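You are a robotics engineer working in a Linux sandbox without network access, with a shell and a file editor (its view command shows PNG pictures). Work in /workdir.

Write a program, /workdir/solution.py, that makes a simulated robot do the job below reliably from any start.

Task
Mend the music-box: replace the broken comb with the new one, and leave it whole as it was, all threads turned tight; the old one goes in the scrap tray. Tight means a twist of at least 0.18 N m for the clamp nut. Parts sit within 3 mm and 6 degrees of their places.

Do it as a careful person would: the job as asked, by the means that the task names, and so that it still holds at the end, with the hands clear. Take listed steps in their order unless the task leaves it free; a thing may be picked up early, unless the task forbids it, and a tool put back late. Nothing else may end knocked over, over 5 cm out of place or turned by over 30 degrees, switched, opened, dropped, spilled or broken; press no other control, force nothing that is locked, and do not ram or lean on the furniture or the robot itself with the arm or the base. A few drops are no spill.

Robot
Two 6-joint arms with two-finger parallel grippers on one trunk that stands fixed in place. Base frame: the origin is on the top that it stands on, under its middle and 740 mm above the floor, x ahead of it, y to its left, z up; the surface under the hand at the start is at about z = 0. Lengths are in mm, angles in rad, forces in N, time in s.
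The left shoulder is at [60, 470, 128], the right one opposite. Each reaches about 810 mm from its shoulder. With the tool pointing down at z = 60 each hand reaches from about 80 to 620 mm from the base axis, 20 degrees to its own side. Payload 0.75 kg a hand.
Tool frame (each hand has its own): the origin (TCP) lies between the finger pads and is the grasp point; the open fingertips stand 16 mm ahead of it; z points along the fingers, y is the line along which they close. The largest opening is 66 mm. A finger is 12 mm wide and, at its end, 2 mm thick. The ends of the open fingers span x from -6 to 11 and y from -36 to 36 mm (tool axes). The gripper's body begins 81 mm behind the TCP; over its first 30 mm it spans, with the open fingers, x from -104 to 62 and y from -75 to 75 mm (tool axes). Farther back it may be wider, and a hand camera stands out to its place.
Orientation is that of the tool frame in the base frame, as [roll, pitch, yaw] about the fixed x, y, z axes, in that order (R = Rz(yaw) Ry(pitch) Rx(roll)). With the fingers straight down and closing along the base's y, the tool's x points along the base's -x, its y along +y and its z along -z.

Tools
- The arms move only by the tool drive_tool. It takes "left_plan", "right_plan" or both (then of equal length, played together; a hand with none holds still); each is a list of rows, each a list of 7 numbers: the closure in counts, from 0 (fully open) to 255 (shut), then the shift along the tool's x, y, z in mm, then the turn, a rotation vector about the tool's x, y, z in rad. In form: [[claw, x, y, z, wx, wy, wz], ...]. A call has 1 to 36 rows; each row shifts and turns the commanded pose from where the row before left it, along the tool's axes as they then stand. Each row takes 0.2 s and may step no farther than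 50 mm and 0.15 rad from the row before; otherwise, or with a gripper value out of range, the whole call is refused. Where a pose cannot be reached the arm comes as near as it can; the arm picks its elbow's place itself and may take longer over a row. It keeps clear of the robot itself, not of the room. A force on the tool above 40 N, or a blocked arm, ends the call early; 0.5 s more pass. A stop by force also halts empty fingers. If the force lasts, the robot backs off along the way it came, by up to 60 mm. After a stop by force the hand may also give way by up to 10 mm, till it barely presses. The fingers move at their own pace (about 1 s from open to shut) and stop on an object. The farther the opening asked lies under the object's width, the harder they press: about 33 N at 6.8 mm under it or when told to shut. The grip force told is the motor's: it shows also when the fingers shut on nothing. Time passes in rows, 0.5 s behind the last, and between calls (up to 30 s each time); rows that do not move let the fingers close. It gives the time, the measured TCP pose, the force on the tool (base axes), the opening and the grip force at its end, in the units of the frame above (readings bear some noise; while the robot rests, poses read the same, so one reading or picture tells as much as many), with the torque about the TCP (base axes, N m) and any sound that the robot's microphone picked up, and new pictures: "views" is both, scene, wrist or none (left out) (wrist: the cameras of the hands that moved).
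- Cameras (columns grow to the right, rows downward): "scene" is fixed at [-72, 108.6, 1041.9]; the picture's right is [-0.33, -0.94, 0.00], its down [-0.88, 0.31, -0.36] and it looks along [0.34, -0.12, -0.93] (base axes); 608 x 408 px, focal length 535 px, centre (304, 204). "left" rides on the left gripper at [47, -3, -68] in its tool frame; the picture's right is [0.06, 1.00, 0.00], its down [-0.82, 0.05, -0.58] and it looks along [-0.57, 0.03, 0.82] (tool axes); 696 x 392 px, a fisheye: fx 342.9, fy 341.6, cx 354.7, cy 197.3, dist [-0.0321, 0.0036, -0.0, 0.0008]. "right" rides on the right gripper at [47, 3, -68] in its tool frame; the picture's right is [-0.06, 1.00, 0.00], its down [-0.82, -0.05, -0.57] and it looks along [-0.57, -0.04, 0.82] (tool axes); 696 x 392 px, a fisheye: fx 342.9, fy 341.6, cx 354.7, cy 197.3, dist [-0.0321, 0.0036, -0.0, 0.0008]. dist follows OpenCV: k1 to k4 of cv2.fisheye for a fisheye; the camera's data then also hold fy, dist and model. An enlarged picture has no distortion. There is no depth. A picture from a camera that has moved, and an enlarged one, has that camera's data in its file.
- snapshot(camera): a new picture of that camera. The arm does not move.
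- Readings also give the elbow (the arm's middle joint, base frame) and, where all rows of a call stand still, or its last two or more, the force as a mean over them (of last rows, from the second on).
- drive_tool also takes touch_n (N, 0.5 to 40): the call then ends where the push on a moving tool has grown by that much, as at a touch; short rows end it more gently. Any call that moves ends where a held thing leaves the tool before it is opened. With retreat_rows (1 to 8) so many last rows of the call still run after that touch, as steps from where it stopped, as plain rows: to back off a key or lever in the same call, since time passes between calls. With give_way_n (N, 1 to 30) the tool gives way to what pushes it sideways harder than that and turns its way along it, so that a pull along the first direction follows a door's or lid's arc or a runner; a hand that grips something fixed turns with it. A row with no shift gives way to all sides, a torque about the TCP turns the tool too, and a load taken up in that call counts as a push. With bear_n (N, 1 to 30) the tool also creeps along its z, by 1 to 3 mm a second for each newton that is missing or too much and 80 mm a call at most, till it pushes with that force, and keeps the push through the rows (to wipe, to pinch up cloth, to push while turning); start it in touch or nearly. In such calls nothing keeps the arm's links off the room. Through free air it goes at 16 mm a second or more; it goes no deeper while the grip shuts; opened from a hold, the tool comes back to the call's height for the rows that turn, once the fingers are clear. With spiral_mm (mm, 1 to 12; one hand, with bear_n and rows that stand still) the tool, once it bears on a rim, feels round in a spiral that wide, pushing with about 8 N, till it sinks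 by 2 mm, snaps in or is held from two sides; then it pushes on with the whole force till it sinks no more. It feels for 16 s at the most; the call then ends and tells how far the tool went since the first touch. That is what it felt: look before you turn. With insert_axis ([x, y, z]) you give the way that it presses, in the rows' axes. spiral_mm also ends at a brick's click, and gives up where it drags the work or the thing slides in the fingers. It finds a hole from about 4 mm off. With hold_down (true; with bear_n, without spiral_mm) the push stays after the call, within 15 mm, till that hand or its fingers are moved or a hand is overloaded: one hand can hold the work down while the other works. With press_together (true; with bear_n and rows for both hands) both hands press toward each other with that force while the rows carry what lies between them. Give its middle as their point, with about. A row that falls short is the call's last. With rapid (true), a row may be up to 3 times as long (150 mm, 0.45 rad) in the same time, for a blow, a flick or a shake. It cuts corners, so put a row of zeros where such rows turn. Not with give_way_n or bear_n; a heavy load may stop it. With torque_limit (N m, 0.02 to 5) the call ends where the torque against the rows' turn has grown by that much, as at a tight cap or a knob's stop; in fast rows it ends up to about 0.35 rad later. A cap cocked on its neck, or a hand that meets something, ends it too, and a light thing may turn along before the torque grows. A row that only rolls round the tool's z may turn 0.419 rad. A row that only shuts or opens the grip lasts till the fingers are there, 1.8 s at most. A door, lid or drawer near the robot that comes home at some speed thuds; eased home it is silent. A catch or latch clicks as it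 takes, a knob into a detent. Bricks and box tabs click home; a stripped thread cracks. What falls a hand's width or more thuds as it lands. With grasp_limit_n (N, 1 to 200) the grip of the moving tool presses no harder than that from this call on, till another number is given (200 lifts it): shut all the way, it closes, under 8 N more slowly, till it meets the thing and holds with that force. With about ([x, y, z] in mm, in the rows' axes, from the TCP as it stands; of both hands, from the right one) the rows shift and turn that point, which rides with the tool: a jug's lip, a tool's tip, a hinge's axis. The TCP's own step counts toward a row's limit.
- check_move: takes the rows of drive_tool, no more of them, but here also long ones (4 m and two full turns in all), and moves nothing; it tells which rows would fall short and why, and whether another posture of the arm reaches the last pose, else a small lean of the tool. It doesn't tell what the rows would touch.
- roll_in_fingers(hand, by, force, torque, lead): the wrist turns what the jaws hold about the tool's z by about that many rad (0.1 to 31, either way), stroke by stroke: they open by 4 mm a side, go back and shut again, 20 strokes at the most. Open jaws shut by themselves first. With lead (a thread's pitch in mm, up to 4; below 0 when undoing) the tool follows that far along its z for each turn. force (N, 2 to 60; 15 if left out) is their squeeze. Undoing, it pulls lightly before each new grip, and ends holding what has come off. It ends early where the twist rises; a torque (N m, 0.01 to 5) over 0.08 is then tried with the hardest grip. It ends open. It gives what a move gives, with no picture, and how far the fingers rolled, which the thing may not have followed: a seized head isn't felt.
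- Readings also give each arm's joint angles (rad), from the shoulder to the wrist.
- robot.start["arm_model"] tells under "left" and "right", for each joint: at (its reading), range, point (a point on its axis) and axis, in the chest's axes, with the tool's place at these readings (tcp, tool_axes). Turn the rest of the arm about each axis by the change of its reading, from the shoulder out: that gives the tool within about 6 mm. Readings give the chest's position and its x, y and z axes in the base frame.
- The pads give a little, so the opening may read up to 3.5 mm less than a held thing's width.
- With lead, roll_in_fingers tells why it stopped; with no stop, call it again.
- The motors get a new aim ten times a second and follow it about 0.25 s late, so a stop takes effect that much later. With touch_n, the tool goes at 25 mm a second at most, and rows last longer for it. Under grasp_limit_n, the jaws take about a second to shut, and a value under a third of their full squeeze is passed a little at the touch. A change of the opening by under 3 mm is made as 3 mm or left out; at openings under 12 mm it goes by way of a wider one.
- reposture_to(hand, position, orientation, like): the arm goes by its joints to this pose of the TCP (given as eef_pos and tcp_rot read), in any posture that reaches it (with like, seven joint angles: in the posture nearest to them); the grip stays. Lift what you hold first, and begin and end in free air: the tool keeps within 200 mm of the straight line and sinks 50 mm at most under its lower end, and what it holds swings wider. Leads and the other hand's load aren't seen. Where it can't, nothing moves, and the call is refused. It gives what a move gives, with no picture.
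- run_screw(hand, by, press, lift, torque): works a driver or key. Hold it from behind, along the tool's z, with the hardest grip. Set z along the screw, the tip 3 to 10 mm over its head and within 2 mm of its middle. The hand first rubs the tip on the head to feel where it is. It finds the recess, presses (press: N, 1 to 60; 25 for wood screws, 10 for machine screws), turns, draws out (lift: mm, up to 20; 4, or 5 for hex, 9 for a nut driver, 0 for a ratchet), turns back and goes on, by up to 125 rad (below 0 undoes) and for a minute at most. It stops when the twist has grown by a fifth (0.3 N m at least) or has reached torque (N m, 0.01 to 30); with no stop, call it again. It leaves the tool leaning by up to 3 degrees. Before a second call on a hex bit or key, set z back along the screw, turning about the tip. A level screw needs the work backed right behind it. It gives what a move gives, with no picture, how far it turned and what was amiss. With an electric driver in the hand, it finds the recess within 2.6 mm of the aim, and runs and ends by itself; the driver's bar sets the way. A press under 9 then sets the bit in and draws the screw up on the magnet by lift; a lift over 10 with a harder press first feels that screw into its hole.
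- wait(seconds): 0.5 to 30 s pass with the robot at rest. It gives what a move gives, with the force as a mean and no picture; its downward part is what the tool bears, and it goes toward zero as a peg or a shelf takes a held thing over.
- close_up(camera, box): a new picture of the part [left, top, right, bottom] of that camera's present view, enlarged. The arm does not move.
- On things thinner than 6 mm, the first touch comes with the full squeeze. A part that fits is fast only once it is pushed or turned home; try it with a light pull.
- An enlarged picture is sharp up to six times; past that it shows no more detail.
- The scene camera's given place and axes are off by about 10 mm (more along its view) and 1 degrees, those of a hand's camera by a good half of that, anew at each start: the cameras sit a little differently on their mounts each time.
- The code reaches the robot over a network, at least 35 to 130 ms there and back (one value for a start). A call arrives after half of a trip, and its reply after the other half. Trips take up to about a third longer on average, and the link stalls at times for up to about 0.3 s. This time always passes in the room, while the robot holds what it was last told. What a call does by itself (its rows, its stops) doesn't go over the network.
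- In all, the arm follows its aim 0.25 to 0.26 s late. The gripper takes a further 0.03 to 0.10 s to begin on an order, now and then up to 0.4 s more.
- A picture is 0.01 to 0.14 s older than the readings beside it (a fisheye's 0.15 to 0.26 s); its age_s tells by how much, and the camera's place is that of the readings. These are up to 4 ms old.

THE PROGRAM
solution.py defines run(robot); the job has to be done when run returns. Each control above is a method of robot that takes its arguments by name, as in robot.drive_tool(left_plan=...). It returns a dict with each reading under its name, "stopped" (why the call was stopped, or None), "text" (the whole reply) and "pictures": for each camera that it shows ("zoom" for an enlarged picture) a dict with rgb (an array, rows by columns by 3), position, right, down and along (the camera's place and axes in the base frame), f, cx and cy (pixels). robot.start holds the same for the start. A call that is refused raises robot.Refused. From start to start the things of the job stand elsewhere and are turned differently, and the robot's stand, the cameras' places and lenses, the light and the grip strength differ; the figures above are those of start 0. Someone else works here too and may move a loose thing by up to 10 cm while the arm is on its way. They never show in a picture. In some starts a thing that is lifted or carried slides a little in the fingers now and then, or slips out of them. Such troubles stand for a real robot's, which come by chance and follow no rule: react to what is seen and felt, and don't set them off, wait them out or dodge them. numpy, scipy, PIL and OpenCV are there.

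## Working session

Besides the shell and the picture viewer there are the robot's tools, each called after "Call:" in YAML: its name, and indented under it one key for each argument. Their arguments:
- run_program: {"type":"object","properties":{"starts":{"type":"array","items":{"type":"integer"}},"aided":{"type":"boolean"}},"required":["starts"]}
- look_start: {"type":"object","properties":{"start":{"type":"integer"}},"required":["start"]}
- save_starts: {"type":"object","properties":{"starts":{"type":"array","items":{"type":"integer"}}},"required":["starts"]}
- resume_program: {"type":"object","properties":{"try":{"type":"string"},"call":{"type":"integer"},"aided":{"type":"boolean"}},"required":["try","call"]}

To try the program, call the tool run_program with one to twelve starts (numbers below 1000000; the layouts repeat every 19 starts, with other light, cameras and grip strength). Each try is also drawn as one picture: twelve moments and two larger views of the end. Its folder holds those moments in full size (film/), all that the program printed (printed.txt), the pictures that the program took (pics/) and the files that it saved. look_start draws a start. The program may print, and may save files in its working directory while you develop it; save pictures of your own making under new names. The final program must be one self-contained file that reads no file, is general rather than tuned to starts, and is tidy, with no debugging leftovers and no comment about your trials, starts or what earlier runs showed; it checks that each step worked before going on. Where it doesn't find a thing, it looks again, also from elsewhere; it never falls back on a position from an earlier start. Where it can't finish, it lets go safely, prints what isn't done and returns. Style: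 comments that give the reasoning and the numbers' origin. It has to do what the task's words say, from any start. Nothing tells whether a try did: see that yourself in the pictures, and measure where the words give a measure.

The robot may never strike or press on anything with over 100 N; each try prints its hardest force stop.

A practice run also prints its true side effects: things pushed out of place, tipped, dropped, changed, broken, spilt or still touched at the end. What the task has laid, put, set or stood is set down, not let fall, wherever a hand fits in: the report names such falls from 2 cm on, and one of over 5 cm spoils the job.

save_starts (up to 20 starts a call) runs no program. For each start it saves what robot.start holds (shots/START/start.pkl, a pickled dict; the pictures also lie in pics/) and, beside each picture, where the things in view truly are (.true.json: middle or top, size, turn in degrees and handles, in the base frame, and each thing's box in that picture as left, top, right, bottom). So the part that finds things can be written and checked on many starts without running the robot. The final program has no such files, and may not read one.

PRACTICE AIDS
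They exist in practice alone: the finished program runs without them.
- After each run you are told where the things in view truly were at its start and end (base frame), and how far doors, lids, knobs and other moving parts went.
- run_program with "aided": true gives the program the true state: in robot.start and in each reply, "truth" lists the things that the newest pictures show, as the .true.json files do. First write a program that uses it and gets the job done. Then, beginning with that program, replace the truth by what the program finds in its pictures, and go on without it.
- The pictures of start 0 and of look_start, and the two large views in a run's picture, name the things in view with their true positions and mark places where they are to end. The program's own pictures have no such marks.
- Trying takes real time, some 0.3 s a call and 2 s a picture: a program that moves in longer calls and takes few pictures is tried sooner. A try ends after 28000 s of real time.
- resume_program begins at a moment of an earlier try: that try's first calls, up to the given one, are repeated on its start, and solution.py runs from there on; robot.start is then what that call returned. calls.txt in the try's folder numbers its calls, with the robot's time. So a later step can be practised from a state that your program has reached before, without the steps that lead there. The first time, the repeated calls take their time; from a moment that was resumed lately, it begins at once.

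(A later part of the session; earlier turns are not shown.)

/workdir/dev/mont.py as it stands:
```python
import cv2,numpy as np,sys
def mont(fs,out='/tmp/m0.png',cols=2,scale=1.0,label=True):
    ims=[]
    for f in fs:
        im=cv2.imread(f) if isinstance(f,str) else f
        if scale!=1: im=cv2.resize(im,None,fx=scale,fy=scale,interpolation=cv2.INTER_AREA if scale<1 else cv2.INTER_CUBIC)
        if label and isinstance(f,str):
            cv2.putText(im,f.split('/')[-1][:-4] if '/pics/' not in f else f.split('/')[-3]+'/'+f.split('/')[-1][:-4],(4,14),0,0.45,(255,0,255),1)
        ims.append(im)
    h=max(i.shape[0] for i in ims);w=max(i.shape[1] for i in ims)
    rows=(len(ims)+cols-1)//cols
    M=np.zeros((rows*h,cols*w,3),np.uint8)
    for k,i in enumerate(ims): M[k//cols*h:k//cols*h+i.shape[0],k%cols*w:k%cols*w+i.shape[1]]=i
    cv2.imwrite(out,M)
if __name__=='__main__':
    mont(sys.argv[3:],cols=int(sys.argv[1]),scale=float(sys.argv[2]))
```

```bash
cd /workdir && cat src/70_job.py; cat dev/x23.py dev/x26.py dev/rs.sh
```

```text
# ---------------------------------------------------------------- the job

# The thread's pitch, and how far a nut travels on it.
PITCH, THREAD = 1.0, 6.0
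# A stroke of the wrist runs from this roll to its opposite.
STROKE = 2.3
# The 0.18 N m asked for and a little more. The stop leaves out the wrist's friction and comes late, which adds 0.1 N m.
# The pads slip at 0.3 to 0.4 N m, and they then walk off the nut, so they must not be asked for more.
TIGHT = 0.21
ATTEMPTS = 12


class Job(Handling):

    def get_ready(self):
        """Finds everything before anything is taken apart."""
        for hand in self.hands:
            self.rest(hand)
        for hand in self.hands:
            if not hand.calibrated:
                hand.calibrate()
        for thing in (self.box, self.tray, self.new):
            if not thing.known:
                self.locate(thing)

    def way_to_nut(self, nut):
        ways = self.ways(nut, [nut.place, self.box.place @ nut.rest])
        if not ways:
            raise Trouble(f"the {nut.name} is out of the hands' reach")
        return ways[0]

    def regrip(self, hand, nut, roll):
        """Takes a new grip on a nut at that roll of the wrist."""
        hand.open_to(nut.width + 12)
        hand.roll(roll - hand.roll_for(hand.read))
        off = (nut.place @ nut.grips[0] - hand.tool)[:3, 3]
        self.note(hand, 'regrip', nut, off)
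        # Each stroke centres the hand on the nut, so only a drift in height has to be made up.
        if abs(off[2]) > 2:
            hand.nudge(z=0.55 * off[2])
        hand.open_to(0)
        if abs(hand.gap - nut.width) > 2.5:
            raise Trouble(f'the jaws shut to {hand.gap:.1f} mm on the {nut.name}')

    def stroke(self, hand, nut, roll, **options):
        """Turns a nut till the wrist is at that roll. Tells whether the torque stopped it."""
        start = hand.roll_for(hand.read)
        stopped = hand.roll(roll - start, rise=PITCH * (roll - start) / math.tau, **options)
        turned = hand.roll_for(hand.read) - start
        nut.local = shift(z=PITCH * turned / math.tau) @ nut.local
        self.note(hand, 'stroke', nut, np.r_[turned, nut.raised, hand.gap])
        if hand.gap < nut.width - 4 or stopped and 'torque' not in stopped:
            raise Trouble(f'the fingers have come off the {nut.name}')
        return bool(stopped)

    def comes_off(self, hand):
        """Pulls at a nut, with too little force to move the box. Friction alone reads as up to 9 N while the arm rises."""
        start, told = hand.read[2, 3], hand.aim[2, 3]
        while hand.reading('force')[2] > -13 and hand.aim[2, 3] - told < 22:
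            hand.nudge(z=2.5, step=1.25)
            self.note(hand, 'pull', self.box, np.r_[hand.read[2, 3] - start])
            if hand.read[2, 3] - start > 3.5:
                return True
        hand.nudge(z=hand.read[2, 3] - hand.aim[2, 3], step=3)
        return False

    def unscrew(self, hand, nut):
        """Turns a nut off its stud, and ends holding it."""
        hand.relax()
        for _ in range(15):
            self.regrip(hand, nut, -STROKE)
            if nut.raised < THREAD - 1:
                self.stroke(hand, nut, STROKE)
                continue
            # A nut that is pressed down sticks at the end of its thread.
            hand.nudge(z=3)
            self.stroke(hand, nut, STROKE, torque_limit=TIGHT)
            if nut.raised < THREAD + 0.3:
                hand.nudge(z=-3)
            elif self.comes_off(hand):
                nut.give(hand, inverse(nut.grips[0]))
                nut.as_gripped = nut.local
                self.lift(hand, 10)
                return
        raise Trouble(f'the {nut.name} does not come off')

    def take_off(self, nut):
        if not nut.on_studs:
            # One that has fallen on the box or into the tray must not stay in the way.
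            if nut.holder and np.linalg.norm((nut.place - self.box.place @ nut.rest)[:3, 3]) > 15:
                self.lay_aside(nut, [self.box.place @ nut.seat])
            return
        hand, grip = self.way_to_nut(nut)
        self.reach_for(hand, nut, grip)
        self.unscrew(hand, nut)

        def over_rest(height):
            return shift(z=height) @ self.box.place @ nut.rest @ inverse(nut.local)
        self.travel(hand, over_rest(50))
        self.line_up(hand, self.box, lambda: over_rest(12), lambda off: np.abs(off / [3, 3, 5, 0.03, 0.03, 0.3]).max())
        self.set_down(hand, self.box.place @ nut.rest, self.box)
        self.find(hand, nut)

    def take_off_bar(self):
        if self.bar.holder is self.box:
            self.lay_aside(self.bar, [self.box.place @ BAR_SEAT])

    def scrap(self):
        comb = self.old
        if comb.holder is not self.tray or tilt_of(comb.local) > 0.1:
            spots = [flat(0, 0, turned, TRAY_FLOOR) @ shift(0, 5) for turned in (0, math.pi)]
            hand, grip, place = self.bring(comb, [self.tray.place @ spot for spot in spots])
            # The fingers need room at the end where they hold it.
            spot = inverse(self.tray.place) @ place @ shift(-7 * np.sign(grip[0, 3]))

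            def over_tray(height):
                return shift(z=height) @ self.tray.place @ spot @ inverse(comb.local)
            self.travel(hand, over_tray(95) @ shift(45))
            self.line_up(hand, self.tray, lambda: over_tray(35), lambda off: np.abs(off / [4, 4, 8, 0.04, 0.04, 0.05]).max())
            self.set_down(hand, self.tray.place @ spot, self.tray)
            self.find(hand, comb)

    def hole_miss(self, part, seat):
        """How far the worse of a held part's holes is from where it would be on that seat."""
        holes = apply(inverse(part.seat), stud_points(part.seat[2, 3]))
        if isinstance(part, Nut):
            holes = np.zeros((1, 3))
        miss = apply(inverse(self.box.place) @ part.place, holes) - apply(seat, holes)
        self.note(part.holder, 'holes', part, miss.ravel())
        return np.linalg.norm(miss[:, :2], axis=1).max()

    def hold_over_studs(self, hand, part, seat):
        def hover():
            return self.box.place @ shift(z=STUD_TOP + 5 - seat[2, 3]) @ seat @ inverse(part.local)
        self.line_up(hand, self.box, hover, lambda off: max(self.hole_miss(part, seat) / 0.7, abs(off[2]) / 2.5))

    def thread_on(self, hand, part):
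        """Lowers the held comb or bar over the studs onto its seat.

        The holes leave half a millimetre, and the pictures can be off by one more. What sight leaves over is found by feel.
        """
        height = part.seat[2, 3]

        def gets_down():
            if height + 3.5 < self.foot(hand) < STUD_TOP - 4:
                # It is on the studs, and only rubs.
                self.lower(hand, height - 4, height + 8)
            # To be this low beside the studs, it would have to be 14 mm off. With the load in the way, the box's
            # height can be seen 6 mm wrong.
            self.see(hand, self.box)
            return self.hole_miss(part, part.seat) < 7 and part.place[2, 3] < height + 8

        for _ in range(3):
            self.hold_over_studs(hand, part, part.seat)
            self.lower(hand, height - 4, STUD_TOP + 1.5)
            if gets_down():
                return
            hand.feel_down()
            if gets_down():
                return
            self.lift(hand, STUD_TOP + 8 - self.foot(hand))
        raise Trouble(f'the {part.name} does not go onto the studs')

    def mount(self, part):
        if not part.seated:
            hand, grip, seat = self.bring(part, [self.box.place @ part.seat])
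            self.travel(hand, shift(z=96 - seat[2, 3]) @ seat @ inverse(part.local) @ shift(120 - abs(grip[0, 3])))
            self.thread_on(hand, part)
            part.give(self.box, part.seat)
            self.let_go(hand, part)
            self.find(hand, part)
        if not part.seated:
            raise Trouble(f'the {part.name} is not right down on its seat')

    def start_thread(self, hand, nut):
        """Sets the held nut on its stud and gives it a first turn. The jaws stay shut till a pull shows that it has caught.

        The stud's tip finds the hole from 2 mm off. A miss is most likely along the camera's view, the box's y.
        """
        for aside in ((0, 0), (0, 1.2), (0, -1.2), (0, 0), (1.2, 0), (-1.2, 0)):
            self.hold_over_studs(hand, nut, shift(*aside) @ nut.seat)
            if not nut.shows:
                raise Trouble(f'the {nut.name} has gone askew in the fingers')
            self.lower(hand, nut.seat[2, 3] + THREAD - 4, STUD_TOP + 1.5)
            # A nut that stands on the stud's tip is 2 mm higher than one that has gone on. Pressing would cock it.
            self.see(hand, self.box)
            self.note(hand, 'touch', nut, (inverse(self.box.place @ nut.seat) @ nut.place)[:3, 3])
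            if nut.place[2, 3] > nut.seat[2, 3] + THREAD + 1.7:
                hand.nudge(z=8)
                continue
            hand.nudge(z=-2)
            angle = max(-1.5, 0.1 - ROLL_LIMIT - hand.roll_for(hand.read))
            hand.roll(angle, step=0.2, torque_limit=TIGHT)
            self.check_hold(hand)
            if not self.comes_off(hand):
                nut.give(self.box, shift(z=THREAD + PITCH * angle / math.tau) @ nut.seat)
                return
            hand.nudge(z=6)
            hand.roll(-angle)
        raise Trouble(f'the {nut.name} does not catch on its thread')

    def screw_down(self, hand, nut):
        """Turns a nut in till the torque stops the hand."""
        for _ in range(12):
            self.regrip(hand, nut, STROKE)
            # A stop comes a quarter of a second late, so the last turn is made slowly.
            if self.stroke(hand, nut, -STROKE, step=0.15 if nut.raised < 1.6 else 0.35, torque_limit=TIGHT):
                return
        raise Trouble(f'the {nut.name} does not get tight')

    def screw_on(self, nut):
        if nut.on_studs:
            hand, grip = self.way_to_nut(nut)
        else:
            self.stand_up(nut)
            hand, grip, seat = self.bring(nut, [self.box.place @ nut.seat])
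            self.travel(hand, shift(z=28) @ seat @ inverse(nut.local))
            self.start_thread(hand, nut)
            self.screw_down(hand, nut)
            self.let_go(hand, nut)
        # It is tight if it is seen on its seat, and a new, well centred grip meets the torque at once.
        for _ in range(4):
            self.travel(hand, shift(z=25) @ nut.place @ grip)
            self.reach_for(hand, nut, grip)
            seated = nut.seated
            hand.open_to(0)
            stopped = self.stroke(hand, nut, hand.roll_for(hand.read) - 0.7, step=0.06, torque_limit=TIGHT)
            if not stopped:
                self.screw_down(hand, nut)
            self.let_go(hand, nut)
            if stopped and seated:
                return
        raise Trouble(f'the {nut.name} does not go down to the bar')

    def steps(self):
        return [('find the box, the tray and the new comb', self.get_ready),
                *[(f'take off the {nut.name}', functools.partial(self.take_off, nut)) for nut in self.nuts],
                ('take off the clamp bar', self.take_off_bar),
                ('put the broken comb in the scrap tray', self.scrap),
                ('fit the new comb', functools.partial(self.mount, self.new)),
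                ('put back the clamp bar', functools.partial(self.mount, self.bar)),
                *[(f'tighten the {nut.name}', functools.partial(self.screw_on, nut)) for nut in self.nuts[::-1]]]

    def persist(self, step, recover):
        """A step starts from what is known of the things, so after a mishap it can be tried anew. Tells whether it got done."""
        for attempt in range(ATTEMPTS):
            try:
                if attempt:
                    recover()
                step()
                return True
            except Exception as trouble:
                # A refused call, or sums that fail on an odd picture, are mishaps like any other.
                print(f'Trouble: {trouble}.')
        return False

    def withdraw(self):
        """Leaves the hands empty and clear of the work."""
        self.free_hands()
        for hand in self.hands:
            self.rest(hand)


def run(robot):
    job = Job(robot)
    to_do = job.steps()
    while to_do and job.persist(to_do[0][1], job.recover):
        to_do.pop(0)
    job.persist(job.withdraw, job.free_hands)
    print('Not done: ' + '; '.join(name for name, _ in to_do) + '.' if to_do else 'The music-box is mended.')
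import traceback,builtins
def run(robot):
    w,X=begin(robot,Job);steps=w.steps()
    def p(*a):
        builtins.print(f'[{k}@{w.left.robot.n}]',*a);log('!!!!',*a)
        if sys.exc_info()[0] not in(None,Trouble): log(traceback.format_exc());builtins.print('   ^^^ BUG')
    globals()['print']=p
    try:
        k=X.get('k',0)
        if 'MUTATE' in globals(): MUTATE(w)
        for k,(name,step) in enumerate(steps):
            if k<X.get('k',0): continue
            if k>globals().get('LAST',9): break
            if any(t.lost_by for t in w.things): w.persist(w.recover,lambda:None)
            checkpoint(str(k),w,k=k);log('=====',k,name)
            if not w.persist(step,w.recover): print('GAVE UP');break
            tr(w.left,'comb','bar','nut','box')
        else: print('DONE')
        w.persist(w.withdraw,w.free_hands)
    except Exception as e:
        print('CRASH',repr(e));log(traceback.format_exc())
    finally: dump()

def MUTATE(w):
    """forced drops right over the studs (steps 3..6), and a finger that lands on a nut's rim (7, 8)"""
    rng=np.random.default_rng(int(abs(w.left.read[0,3]*1000+w.right.read[1,3]*77)))
    done=set()
    def drop(h,part):
        key=(part.name,w.new.seated)
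        if key in done or isinstance(part,Nut): return
        done.add(key);a=inverse(w.box.place)@part.place
        print('FORCED DROP',part.name,(a@inverse(part.seat))[:3,3].round())
        h.open_to(h.gap+7);h.open_to(0);w.check_hold(h)
    take,hold,reach=w.take,w.hold_over_studs,w.reach_for
    def t(h,part,grip):
        s=part.seated;take(h,part,grip)
        if s: drop(h,part)
    def o(h,part,seat):
        hold(h,part,seat)
        if (part.name,w.new.seated) not in done and not isinstance(part,Nut): h.nudge(*rng.normal(0,1.5,2),2)
        drop(h,part)
    def r(h,part,grip):
        reach(h,part,grip)
        if isinstance(part,Nut) and not part.on_studs and part.name not in done:
            done.add(part.name);t0=h.tool;print('FORCED TIP',part.name)
            h.creep(t0@shift(z=-14));h.creep(t0@shift(0,rng.choice([-6.5,6.5]),-14));h.nudge(z=-11,step=3,touch_n=10.0)
    w.take,w.hold_over_studs,w.reach_for=t,o,r
#!/bin/sh
# rs.sh RUN STEP PARTINDEX(2 old,3 new,4 bar,5/6 nuts) HAND(0/1) LAST : build a resume with that part just lost
cd /workdir
cat > /tmp/mut.py <<P
def MUTATE(w):
    h=w.hands[$4];t=w.things[$3]
    for x in w.hands: x.aim=x.read;x.claw=255*(1-x.gap/OPENING)
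    t.give(None,flat(*h.tool[:2,3],heading_of(t.place)));t.lost_by=h
    $6
LAST=$5
P
sh dev/build.sh dev/x23.py /tmp/mut.py && sh dev/cp.sh runs/$1/cp_$2.pkl
```

```bash
cd /workdir && cp -r src dev/src_v10 && ls runs | tail -12 && ls runs/068_start7 && ls runs/068_start7/film | head -20 && cat dev/two.py dev/one.py && cat dev/cb_make.py dev/cb.py
```

```text
065_start137
065_start138
065_start139
065_start140
065_start141
067_start131
068_start0
068_start13
068_start17
068_start2
068_start4
068_start7
calls.txt
cp_0.pkl
cp_1.pkl
cp_2.pkl
cp_3.pkl
cp_4.pkl
cp_5.pkl
film
film.png
log.txt
meta.pkl
pics
printed.txt
solution.py
00_0s.png
01_51s.png
02_133s.png
03_266s.png
04_512s.png
05_677s.png
06_868s.png
07_1134s.png
08_1429s.png
09_1653s.png
10_1836s.png
11_2068s.png
exec(open('/workdir/dev/one.py').read().split("if __name__")[0])
ims=[]
for a in sys.argv[1:]:
    run,ks=a.split(':');ks=list(map(int,ks.split(',')))
    for k,x in zip(ks,some(run,ks)):
        T=things_of(x);items=[(model_of(T[i],T),p) for i,p,s in x['fits'] if i>1]
        if 'fallen' in x and x['fallen'][1]:
            t=T[x['fallen'][0]];t.lie(x['fallen'][1][0][1]);items.append((model_of(t,[t]),x['fallen'][1][0][2]))
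        ims.append(draw(x['view'],items,1,text=f"{run} #{k} "+' '.join(f'{s:.2f}' for _,_,s in x['fits'])))
mont(ims,cols=2)
exec(open('/workdir/dev/dv.py').read())
def some(run,ks):
    M=pickle.load(open(f'runs/{run}/meta.pkl','rb'));out=[]
    for k in ks:
        x=M[k];v=View(x['pic'],x['camera']);v.clear=np.unpackbits(x['clear'])[:v.clear.size].reshape(v.clear.shape);x['view']=v;out.append(x)
    return out
class FH:
    def __init__(s,tool): s.place=s.tool=tool
def things_of(x):
    box,tray=Box(),Tray();T=[box,tray,Comb('broken comb','rust',LESS_RED|DARKER),Comb('new comb','steel',WARMER|DARKER),Bar(),Nut(-1),Nut(1)]
    W={None:None,'tray':tray,'box':box,'left':FH(x['tool']),'right':FH(x['tool'])}
    for t,(h,l,s,g,*e) in zip(T,x['things']):
        t.holder=W[h];t.local=l
        if e and isinstance(t,Part): t.lie(e[0])
    return T
if __name__=='__main__':
    ims=[]
    for k,x in zip(sys.argv[2:],some(sys.argv[1],list(map(int,sys.argv[2:])))):
        T=things_of(x)
        ims.append(draw(x['view'],[(model_of(T[i],T),p) for i,p,s in x['fits']],1,text=f"#{k} "+' '.join(f'{s:.2f}' for _,_,s in x['fits'])))
    mont(ims,cols=2)
# collects the 'fallen' views of combs and bars into dev/cb.pkl
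exec(open('dev/dv.py').read())
import os
D=pickle.load(open('dev/cb.pkl','rb')) if os.path.exists('dev/cb.pkl') else {}
for run in sys.argv[1:]:
    M=pickle.load(open(f'runs/{run}/meta.pkl','rb'));T={};cnt={}
    for i,x in enumerate(M):
        now={}
        for t in x['truth'] or []: now.setdefault(t['name'],[]).append(t)
        T.update(now)
        if 'fallen' not in x: continue
        k=x['fallen'][0];x=dict(x);w=world(x);part=w.things[k]
        if isinstance(part,Nut): continue
        for j,p,s in x['fits']:
            if j<2 and s>.55: x['camera']=w.things[j].place@inverse(p)@x['camera'];break
        t=T[part.name][0];c=np.array(t['centre'])
        ref='scrap tray' if 'scrap tray' in T and np.linalg.norm(c[:2]-T['scrap tray'][0]['centre'][:2])<150 else 'musical box'
        r=w.tray if ref=='scrap tray' else w.box;tp=true_place(T,ref);tp[2,3]=0
        if abs(wrap(heading_of(tp)-heading_of(r.place)))>2: tp=tp@flat(0,0,math.pi)
        m=r.place@inverse(tp)
        x['true']=(apply(m,c),t['tilt'],math.radians(t['yaw'])+heading_of(m));x['k']=k;x['truth']=None
        key=(k,tuple(t['centre']));cnt[key]=cnt.get(key,0)+1
        if cnt[key]>(6 if part.name in now else 4): continue
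        D[run,i]=x
        if cnt[key]==1: print(run,i,part.name,t['centre'],t['yaw'],t['tilt'],'box',apply(inverse(true_place(T,'musical box')),c).round())
pickle.dump(D,open('dev/cb.pkl','wb'));print(len(D))
exec(open('dev/dv.py').read())
import time
from multiprocessing import Pool
cv2.setNumThreads(1)
D=pickle.load(open('dev/cb.pkl','rb'))
def prep(key):
    x=D[key];w=world(x);part=w.things[x['k']];v=View(x['pic'],x['camera']);v.clear=np.unpackbits(x['clear'])[:v.clear.size].reshape(v.clear.shape)
    part.give(None);part.lost_by=w.hands[0];part.seen_by=None
    return x,w,part,v
def one(key):
    x,w,part,v=prep(key);tool=x['tool'];t=x['true']
    seen=v.shows(v.seen(flat(*t[0][:2],t[2],t[0][2]),np.array([[a,b,0.] for a in(-50,0,50) for b in((-5,0,5) if part is w.bar else (-20,0,20))]))).mean()
    close=tool[2,3]<175
    point=(tool@shift(-25))[:3,3]
    if seen>.5 and (close or np.linalg.norm(point[:2]-t[0][:2])>110): point=t[0]+[6,-5,0]
    R=[];w.look=lambda h:v;w.see_standing=lambda *a:True;w.note=lambda h,tag,p,f:R.extend(f)
    w.fallen(None,part,point,*((20,1.) if close else (120,2.)))
    def right(f):
        c=apply(f[2],[0,0,11 if f[1] else 5]);d=c-t[0];s=unit(t[0]-v.camera[:3,3]);far=min(np.linalg.norm(t[0][:2]-b.place[:2,3]) for b in(w.box,w.tray))>200
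        return np.linalg.norm(d-s*(d@s))<(25 if far else 9) and abs(wrap((heading_of(f[2])-t[2])*(2 if part is w.bar else 1)))<.25 and (f[1]==1 if t[1]==90 else f[1]==0 and abs(tilt_of(f[2])*57.3-t[1]%180)<(12 if part is w.bar else 8))
    ok=[f for f in R if right(f)];bad=[f for f in R if not right(f)]
    F=lambda f:f"{f[0]:.2f} p{f[1]} t{tilt_of(f[2])*57:2.0f} dz{apply(f[2],[0,0,11 if f[1] else 5])[2]-t[0][2]:+.0f}"
    return key,seen,close,ok[:1],bad[:1],f"{key[0][:3]}/{key[0][9:]} {key[1]:3} {part.name[:3]} {'C' if close else 'O'} {seen:.1f} t{t[1]} | {F(ok[0]) if ok else '     --    '} | {F(bad[0])+' '+str((bad[0][2][:3,3]-t[0]).round()) if bad else ''}"
if __name__=='__main__':
    keys=[k for k in D if len(sys.argv)<2 or any(k[0].startswith(a) for a in sys.argv[1:])]
    t0=time.time();res=Pool(2).map(one,keys);pickle.dump(res,open('/tmp/cb_res.pkl','wb'))
    for key,seen,close,ok,bad,s in res:
        if seen>.5 and (not ok or ok[0][1] or bad and bad[0][0]>ok[0][0]-.05 or ok[0][0]<.6) or seen<=.5 and bad and bad[0][0]>.5: print(s)
    for c in (0,1):
        S_=[r for r in res if r[1]>.5 and r[2]==c]
        print('close' if c else 'over',len(S_),'best right',sum(bool(r[3]) and (not r[4] or r[3][0][0]>r[4][0][0]) for r in S_),'right',np.percentile([r[3][0][0] for r in S_ if r[3]],[0,25,50]),'wrong',np.percentile([r[4][0][0] for r in res if r[4] and r[2]==c],[50,75,100]))
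    print(round(time.time()-t0),'s')
```

```bash
cd /workdir && cat dev/xlib.py && cat dev/dv.py | head -80
```

```text
import pickle,sys
np.set_printoptions(precision=2,suppress=True,linewidth=220)
def things(r):
    d={}
    for t in r.get('truth',[]): d.setdefault(t['name'],[]).append(t)
    return d
def true_place(T,name,k=0):
    t=T[name][k];return flat(t['centre'][0],t['centre'][1],math.radians(t['yaw']),t['foot_top_z'][0])
def six(m): return np.r_[m[:3,3],turn_vector(m)*57.3]
def diff(a,b): return np.r_[a[:3,3]-b[:3,3],turn_vector(a[:3,:3]@b[:3,:3].T)*57.3]
LOG=open('log.txt','w')
def log(*a): LOG.write(' '.join(map(str,a))+'\n');LOG.flush()
def say(h,tag,p=log):
    p(f"{tag} t={h.readings['time']} tool={h.tool[:3,3]} F={h.reading('force')} T={h.reading('wrist_torque')} gap={h.gap} gf={h.reading('grasp_force')} stop={h.readings['stopped']}")
META=[]
def dump(): pickle.dump(META,open('meta.pkl','wb'))
def state(w):
    who=lambda x: None if x is None else x.side if isinstance(x,Hand) else 'box' if isinstance(x,Box) else 'tray'
    return [(who(t.holder),t.local,who(t.seen_by),getattr(t,'as_gripped',None),getattr(t,'posture',0),who(t.lost_by)) for t in w.things]
def restore(w,st):
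    W={None:None,'tray':w.tray,'box':w.box,'left':w.left,'right':w.right}
    for t,(h,l,s,g,*e) in zip(w.things,st):
        t.holder=W[h];t.local=l;t.seen_by=W[s];t.as_gripped=g
        if e and isinstance(t,Part): t.lie(e[0])
class Counted:
    def __init__(s,robot,n=0): s.r=robot;s.n=n;s.start=robot.start;s.Refused=robot.Refused
    def __getattr__(s,k):
        f=getattr(s.r,k)
        def g(**a):
            s.n+=1;r=f(**a)
            extra=[l for l in r['text'].split('\n') if l and not l.startswith(('stops so far','left_','right_','time','chest','left joints','right joints','Picture','picture'))]
            if k not in('snapshot','close_up') and extra: log('   [%d %s]'%(s.n,k),' | '.join(extra).replace('the commanded pose','CP').replace('the force on the tool changed by as much as was asked','TOUCH')[:170])
            return r
        return g
def checkpoint(name,w,**extra):
    r=w.left.robot
    d=dict(n=r.n,st={k:v for k,v in w.left.readings.items() if k!='pictures'},hands=[{k:v for k,v in vars(h).items() if k not in('robot','readings')} for h in w.hands],things=state(w),extra=extra)
    pickle.dump(d,open(f'cp_{name}.pkl','wb'));log('CHECKPOINT',name,r.n)
def begin(robot,cls):
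    if 'CP' in globals():
        import base64;d=pickle.loads(base64.b64decode(CP));robot=Counted(robot,d['n']);st=d['st'];st.update(robot.start);robot.start=st
        w=cls(robot);restore(w,d['things'])
        for h,v in zip(w.hands,d["hands"]):vars(h).update(v)
        return w,d['extra']
    return cls(Counted(robot)),{}
def tr(h,*names,p=log):
    p('   truth',[(t['name'],t['centre'],t['yaw'],t['tilt']) for t in h.readings.get('truth',[]) if any(n in t['name'] for n in names) and 'centre' in t])
_hlook=Hand.look
def _l(h):
    v=_hlook(h);META.append(dict(n=h.robot.n,side=h.side,pic=v.picture,camera=v.camera,clear=np.packbits(h.without_fingers(v).clear),tool=h.tool,read=h.read,mount=h.mount,gap=h.gap,truth=h.readings.get('truth'),fits=[]));return v
Hand.look=_l

def _note(w,h,tag,t,f):
    if tag=='fallen':
        META[-1]['things']=state(w);META[-1]['fallen']=(w.things.index(t),f[:8]);META[-1]['box']=w.box.place
        log(f'  #{len(META)-1} fallen {h.side[0]} {t.name}',*[f'| {s:.2f} p{k} {p[:3,3].round(0)} h{heading_of(p)*57.3:.0f} t{tilt_of(p)*57.3:.0f}' for s,k,p in f[:3]]);tr(h,t.name.split()[-1]);return
    if not isinstance(f,Fit):
        log(f'  {tag} {t.name}',f if tag!='nestle' and tag!='down' else f*[1,1,1,57,57,57],'F',h.reading('force'),'T',h.reading('wrist_torque'),'z',round(h.tool[2,3],1));return
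    META[-1]['things']=state(w);META[-1]['fits'].append((w.things.index(t),f.place,f.score))
    head=f'  #{len(META)-1} t={h.readings["time"]:.0f} {tag} {h.side[0]} {t.name} {f.score:.2f} n={f.count}'
    if tag=='held':
        g=min(t.grips+([t.turning_grip()] if isinstance(t,Nut) else []),key=lambda g:np.linalg.norm(six(g@t.local)))
        log(head,six(inverse(g)@inverse(f.place)@h.tool).round(1),'gap',h.gap)
    elif tag=='fallen': log(head,six(f.place).round(1));tr(h,t.name.split()[-1])
    elif tag=='part': log(head,six(inverse(w.box.place@t.seat)@f.place).round(1))
    else: log(head,'d',diff(inverse(f.place)@h.tool,inverse(t.place)@h.tool).round(1),'tcp',(inverse(f.place)@h.tool)[:3,3].round(1),'sp',(f.spread[:3]).round(2))
World.note=_note

World.left=property(lambda w:w.hands[0]);World.right=property(lambda w:w.hands[1])
import sys,glob,pickle,json
sys.path.insert(0,'/workdir/dev')
for _f in sorted(glob.glob('/workdir/src/*.py')): exec(compile(open(_f).read(),_f,'exec'))
from mont import mont
np.set_printoptions(precision=2,suppress=True,linewidth=200)
def load(f):
    c=json.load(open(f[:-4]+'.json'));c['rgb']=cv2.imread(f)[...,::-1].copy();return c
def metas():
    for f in sorted(glob.glob('runs/009_start*/meta.pkl')):
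        yield int(f.split('start')[1].split('/')[0]),pickle.load(open(f,'rb'))
def draw(view,items,scale=2,crop=None,text='',gamma=1.0):
    im=view.picture['rgb'][...,::-1].copy()
    if gamma!=1: im=(255*(im/255.)**gamma).astype(np.uint8)
    im[view.clear==0]=im[view.clear==0]*.8+np.array([40,0,0])
    im=cv2.resize(im,None,fx=scale,fy=scale,interpolation=cv2.INTER_CUBIC)
    for model,place in items:
        e=model(view.eye(place))
        if not len(e): continue
        at,n=view.trace(place,e);off,fd=view.find_edges(at,n,e.kind,1.5);sh=view.shows(at)
        for u,o,f,s in zip(at,off,fd,sh):
            if s: cv2.circle(im,tuple(int(round(v*16)) for v in (u+.5)*scale-.5),int(16*max(1,scale*.6)),(0,255,0) if f and abs(o)<1 else (255,0,255),-1,cv2.LINE_AA,4)
    if crop: im=im[int(crop[1]*scale):int(crop[3]*scale),int(crop[0]*scale):int(crop[2]*scale)].copy()
    cv2.putText(im,text,(4,16),0,.5,(255,0,0),2)
    return im
def true_place(T,name,k=0):
    t=T[name][k];return flat(t['centre'][0],t['centre'][1],math.radians(t['yaw']),t['foot_top_z'][0])
def meta(run):
    out=[]
    for x in pickle.load(open(f'runs/{run}/meta.pkl','rb')):
        v=View(x['pic'],x['camera']);v.clear=np.unpackbits(x['clear'])[:v.clear.size].reshape(v.clear.shape);x['view']=v;out.append(x)
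    return out
def six(m): return np.r_[m[:3,3],turn_vector(m)*57.3]
def mkthings(comb='old',bar=True,nuts=(-1,1),parked=()):
    box=Thing('box',box_edges,[BED,*WORKS]);box.local=np.eye(4);T=[box]
    if comb:
        c=Thing('comb',functools.partial(comb_edges,LESS_RED|DARKER if comb=='old' else WARMER|DARKER),[COMB_BACK,COMB_TEETH]);c.give(box,COMB_SEAT);T.append(c)
    if bar:
        c=Thing('bar',bar_edges,[BAR]);c.give(box,BAR_SEAT);T.append(c)
    for e in nuts:
        c=Thing('nut',nut_edges,[NUT]);c.give(box,NUT_SEATS[e]);T.append(c)
    return T

def getp(k):
    return globals()[k] if isinstance(k,str) else globals()[k[0]][k[1]]
def setp(k,v):
    if isinstance(k,str): globals()[k]=v;return
    b=list(globals()[k[0]]);b[k[1]]=v
    if len(k)>2: b[k[2]]=-v
    globals()[k[0]]=tuple(b)
def bundle(items,free,reaches=(3,2,1.5,1.5),doubt=(20,20,20,.06,.06,.06)):
    """items: [views,model,place]; dims are module constants"""
    nud=np.diag([.01]*3+[1e-4]*3);nf=len(free)
    for reach in reaches:
        H=np.eye(nf)*.05;g=np.zeros(nf);keep=[];tot=good=0;ss=[]
        for vs,m,p in items:
            R=[]
            for v in vs:
                eye=v.eye(p);e0=m(eye);sel=v.shows(v.seen(p,e0.points));e=e0[sel]
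                if len(e)<5: continue
                at,n=v.trace(p,e);off,fd=v.find_edges(at,n,e.kind,reach)
                Jp=np.stack([((v.seen(p@twist(k),e.points)-at)*n).sum(1)/k.sum() for k in nud],1);Jd=[]
                for k in free:
                    o=getp(k);setp(k,o+1e-5);e1=m(eye);setp(k,o)
                    Jd.append(((v.seen(p,e1.points[sel])-at)*n).sum(1)/1e-5 if len(e1)==len(e0) else np.zeros(len(e)))
                R.append((Jp,np.array(Jd).T,off,fd,fd*e.weight/(1+(off/(.35*reach))**2)**2))
            Jp,Jd,off,fd,w=(np.concatenate(c) for c in zip(*R))
            A=Jp.T@(w[:,None]*Jp)+np.diag(np.array(doubt)**-2.)*.5;B=Jp.T@(w[:,None]*Jd);b=Jp.T@(w*off)
            H+=Jd.T@(w[:,None]*Jd)-B.T@np.linalg.solve(A,B);g+=Jd.T@(w*off)-B.T@np.linalg.solve(A,b)
            keep.append((A,B,b));tot+=len(off);good+=(fd&(abs(off)<1)).sum();ss+=list(abs(off[fd]))
        d=np.linalg.solve(H,g)
        for k,x in zip(free,d):setp(k,getp(k)+x)
        for it,k in zip(items,keep): it[2]=it[2]@twist(np.linalg.solve(k[0],k[2]-k[1]@d))
        print(reach,round(good/tot,3),round(np.median(ss),3),{str(k):round(float(getp(k)),2) for k in free})
class _R:
    def __init__(s): s.start=pickle.load(open('/workdir/shots/0/start.pkl','rb'))
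def world(x):
    w=Job(_R())
    for t,(h,l,*_) in zip(w.things,x['things']): t.holder={None:None,'tray':w.tray,'box':w.box,"left":w.hands[0],"right":w.hands[1]}[h];t.local=l
    for t,e in zip(w.things,x['things']):
        if len(e)>4:
```

```bash
cd /workdir && python dev/two.py 068_start7:79,80,81 068_start13:46,47,48 068_start4:75,76 && grep -n -m6 -A1 "fallen" runs/068_start7/log.txt | cut -c1-220 | tail -8; grep -m4 -A1 "fallen" runs/068_start13/log.txt | cut -c1-220; sed -n 80,100p dev/dv.py
```

```text
167:  #48 fallen l broken comb | 0.67 p0 [223.  17.  40.] h-115 t1 | 0.66 p0 [223.  17.  41.] h-115 t1 | 0.54 p0 [226.  36.  66.] h-115 t1
168-   truth [('new comb', [289.0, -271.0, 5.0], -109.0, 0), ('broken comb', [228.0, 22.0, 47.0], -115.0, 0)]
--
243:  #79 fallen r new comb
244-   truth [('new comb', [226.0, 23.0, 52.0], -116.0, 51), ('broken comb', [278.0, 349.0, 9.0], 84.0, 0)]
--
246:  #80 fallen r new comb
247-   truth [('new comb', [226.0, 23.0, 52.0], -116.0, 51), ('broken comb', [278.0, 349.0, 9.0], 84.0, 0)]
  #27 fallen l clamp bar | 0.79 p0 [207.  -2.  49.] h-132 t0 | 0.79 p0 [207.  -2.  49.] h48 t1 | 0.79 p0 [208.  -0.  51.] h48 t3
   truth [('clamp bar', [203.0, -8.0, 56.0], -131.0, 0)]
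--
  #28 fallen l clamp bar | 0.80 p0 [207.  -2.  49.] h48 t2 | 0.80 p0 [207.  -2.  49.] h-132 t2 | 0.79 p0 [207.  -2.  48.] h-132 t2
   truth [('clamp bar', [203.0, -8.0, 56.0], -131.0, 0)]
--
  #46 fallen l broken comb | 0.43 p0 [230. -23.  70.] h-136 t6 | 0.37 p0 [212. -27.  43.] h43 t35
   truth [('new comb', [440.0, -271.0, 5.0], -174.0, 0), ('broken comb', [219.0, -28.0, 52.0], -135.0, 44)]
--
  #47 fallen l broken comb | 0.47 p0 [223. -12.  72.] h-131 t3 | 0.41 p0 [225. -21.  26.] h46 t19 | 0.40 p0 [225.  -4.  80.] h-133 t34
   truth [('new comb', [440.0, -271.0, 5.0], -174.0, 0), ('broken comb', [219.0, -28.0, 52.0], -135.0, 44)]
        if len(e)>4:
            t.lost_by=e[5]
            if isinstance(t,Part): t.lie(e[4])
    class H: place=x['tool']
    for t in w.things:
        if t.holder is w.hands[x["side"]=="right"]: t.holder=H
    return w
def show(run,idx,scale=1.,crop=None,gamma=1.):
    M=meta(run);out=[]
    for i in idx:
        if i>=len(M): continue
        x=M[i];items=[];v=x['view']
        if 'things' in x:
            w=world(x);items=[(w.model(w.things[k]),p) for k,p,_ in x['fits']]
        out.append(draw(v,items,scale,crop,text=f"{run} #{i} "+' '.join(f'{s:.2f}' for *_,s in x['fits']),gamma=gamma))
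    return out
```

View /tmp/m0.png

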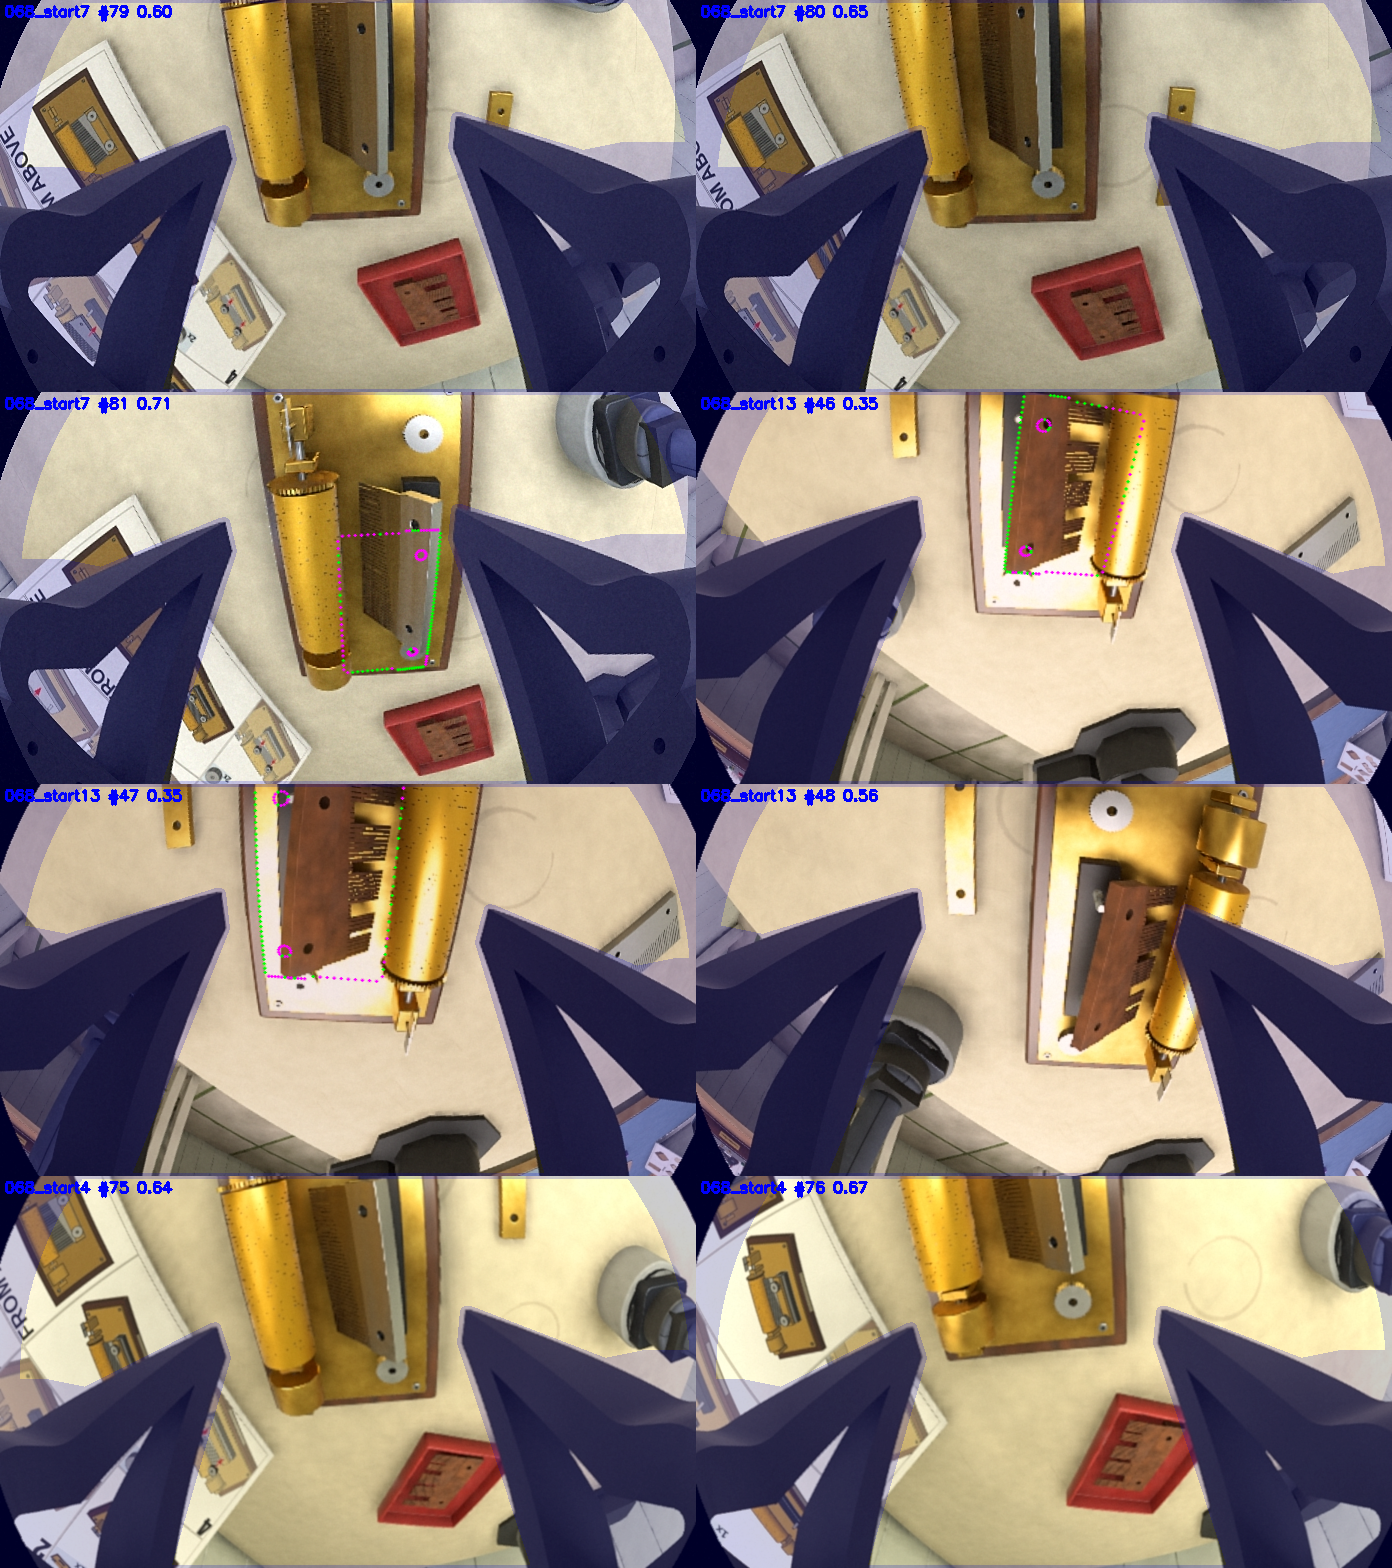

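```bash
cd /workdir && ls -la runs/068_start{4,7,13,17}/meta.pkl dev/cb.pkl && python dev/cb_make.py 068_start4 068_start7 068_start13 068_start17 068_start0 068_start2
```

```text
-rw-r--r-- 1 agent agent 150619862 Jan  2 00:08 dev/cb.pkl
-rw-r--r-- 1 agent agent 233531514 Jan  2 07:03 runs/068_start13/meta.pkl
-rw-r--r-- 1 agent agent 377388713 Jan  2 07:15 runs/068_start17/meta.pkl
-rw-r--r-- 1 agent agent 413378353 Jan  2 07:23 runs/068_start4/meta.pkl
-rw-r--r-- 1 agent agent 322541827 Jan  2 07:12 runs/068_start7/meta.pkl
068_start4 27 clamp bar [256.0, -92.0, 56.0] -101.0 0 box [ -0. -36.  56.]
068_start4 46 broken comb [276.0, -96.0, 47.0] -101.0 0 box [ -0. -15.  47.]
068_start4 75 new comb [276.0, -94.0, 52.0] -98.0 51 box [ -2. -16.  52.]
068_start4 218 clamp bar [300.0, -96.0, 51.0] -103.0 31 box [ 6. 10. 51.]
068_start7 27 clamp bar [208.0, 31.0, 56.0] -115.0 0 box [  0. -36.  56.]
068_start7 47 broken comb [228.0, 22.0, 47.0] -115.0 0 box [  0. -14.  47.]
068_start7 79 new comb [226.0, 23.0, 52.0] -116.0 51 box [ -0. -17.  52.]
068_start13 27 clamp bar [203.0, -8.0, 56.0] -131.0 0 box [ -0. -35.  56.]
068_start13 46 broken comb [219.0, -28.0, 52.0] -135.0 44 box [  5. -10.  52.]
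068_start17 49 clamp bar [211.0, -11.0, 56.0] -89.0 0 box [  0. -36.  56.]
068_start17 112 new comb [233.0, -10.0, 47.0] -89.0 0 box [ -0. -14.  47.]
068_start17 128 clamp bar [218.0, -10.0, 63.0] -89.0 90 box [ -1. -29.  63.]
068_start17 139 clamp bar [219.0, -11.0, 63.0] -91.0 90 box [  1. -28.  63.]
068_start17 303 clamp bar [241.0, -12.0, 61.0] -114.0 95 box [ 2. -6. 61.]
068_start0 27 clamp bar [171.0, -34.0, 56.0] -65.0 0 box [ -1. -35.  56.]
068_start0 52 broken comb [206.0, -14.0, 37.0] -64.0 21 box [-4.  5. 37.]
068_start0 85 new comb [189.0, -27.0, 47.0] -65.0 0 box [  0. -16.  47.]
068_start0 98 clamp bar [171.0, -35.0, 56.0] -65.0 0 box [  0. -35.  56.]
068_start2 28 clamp bar [199.0, 99.0, 54.0] -90.0 174 box [-3. -9. 54.]
068_start2 53 broken comb [193.0, 96.0, 47.0] -88.0 0 box [ -1. -15.  47.]
068_start2 85 new comb [278.0, -145.0, 5.0] -20.0 0 box [243.  62.   5.]
068_start2 139 clamp bar [172.0, 96.0, 56.0] -88.0 180 box [ -1. -36.  56.]
254
```

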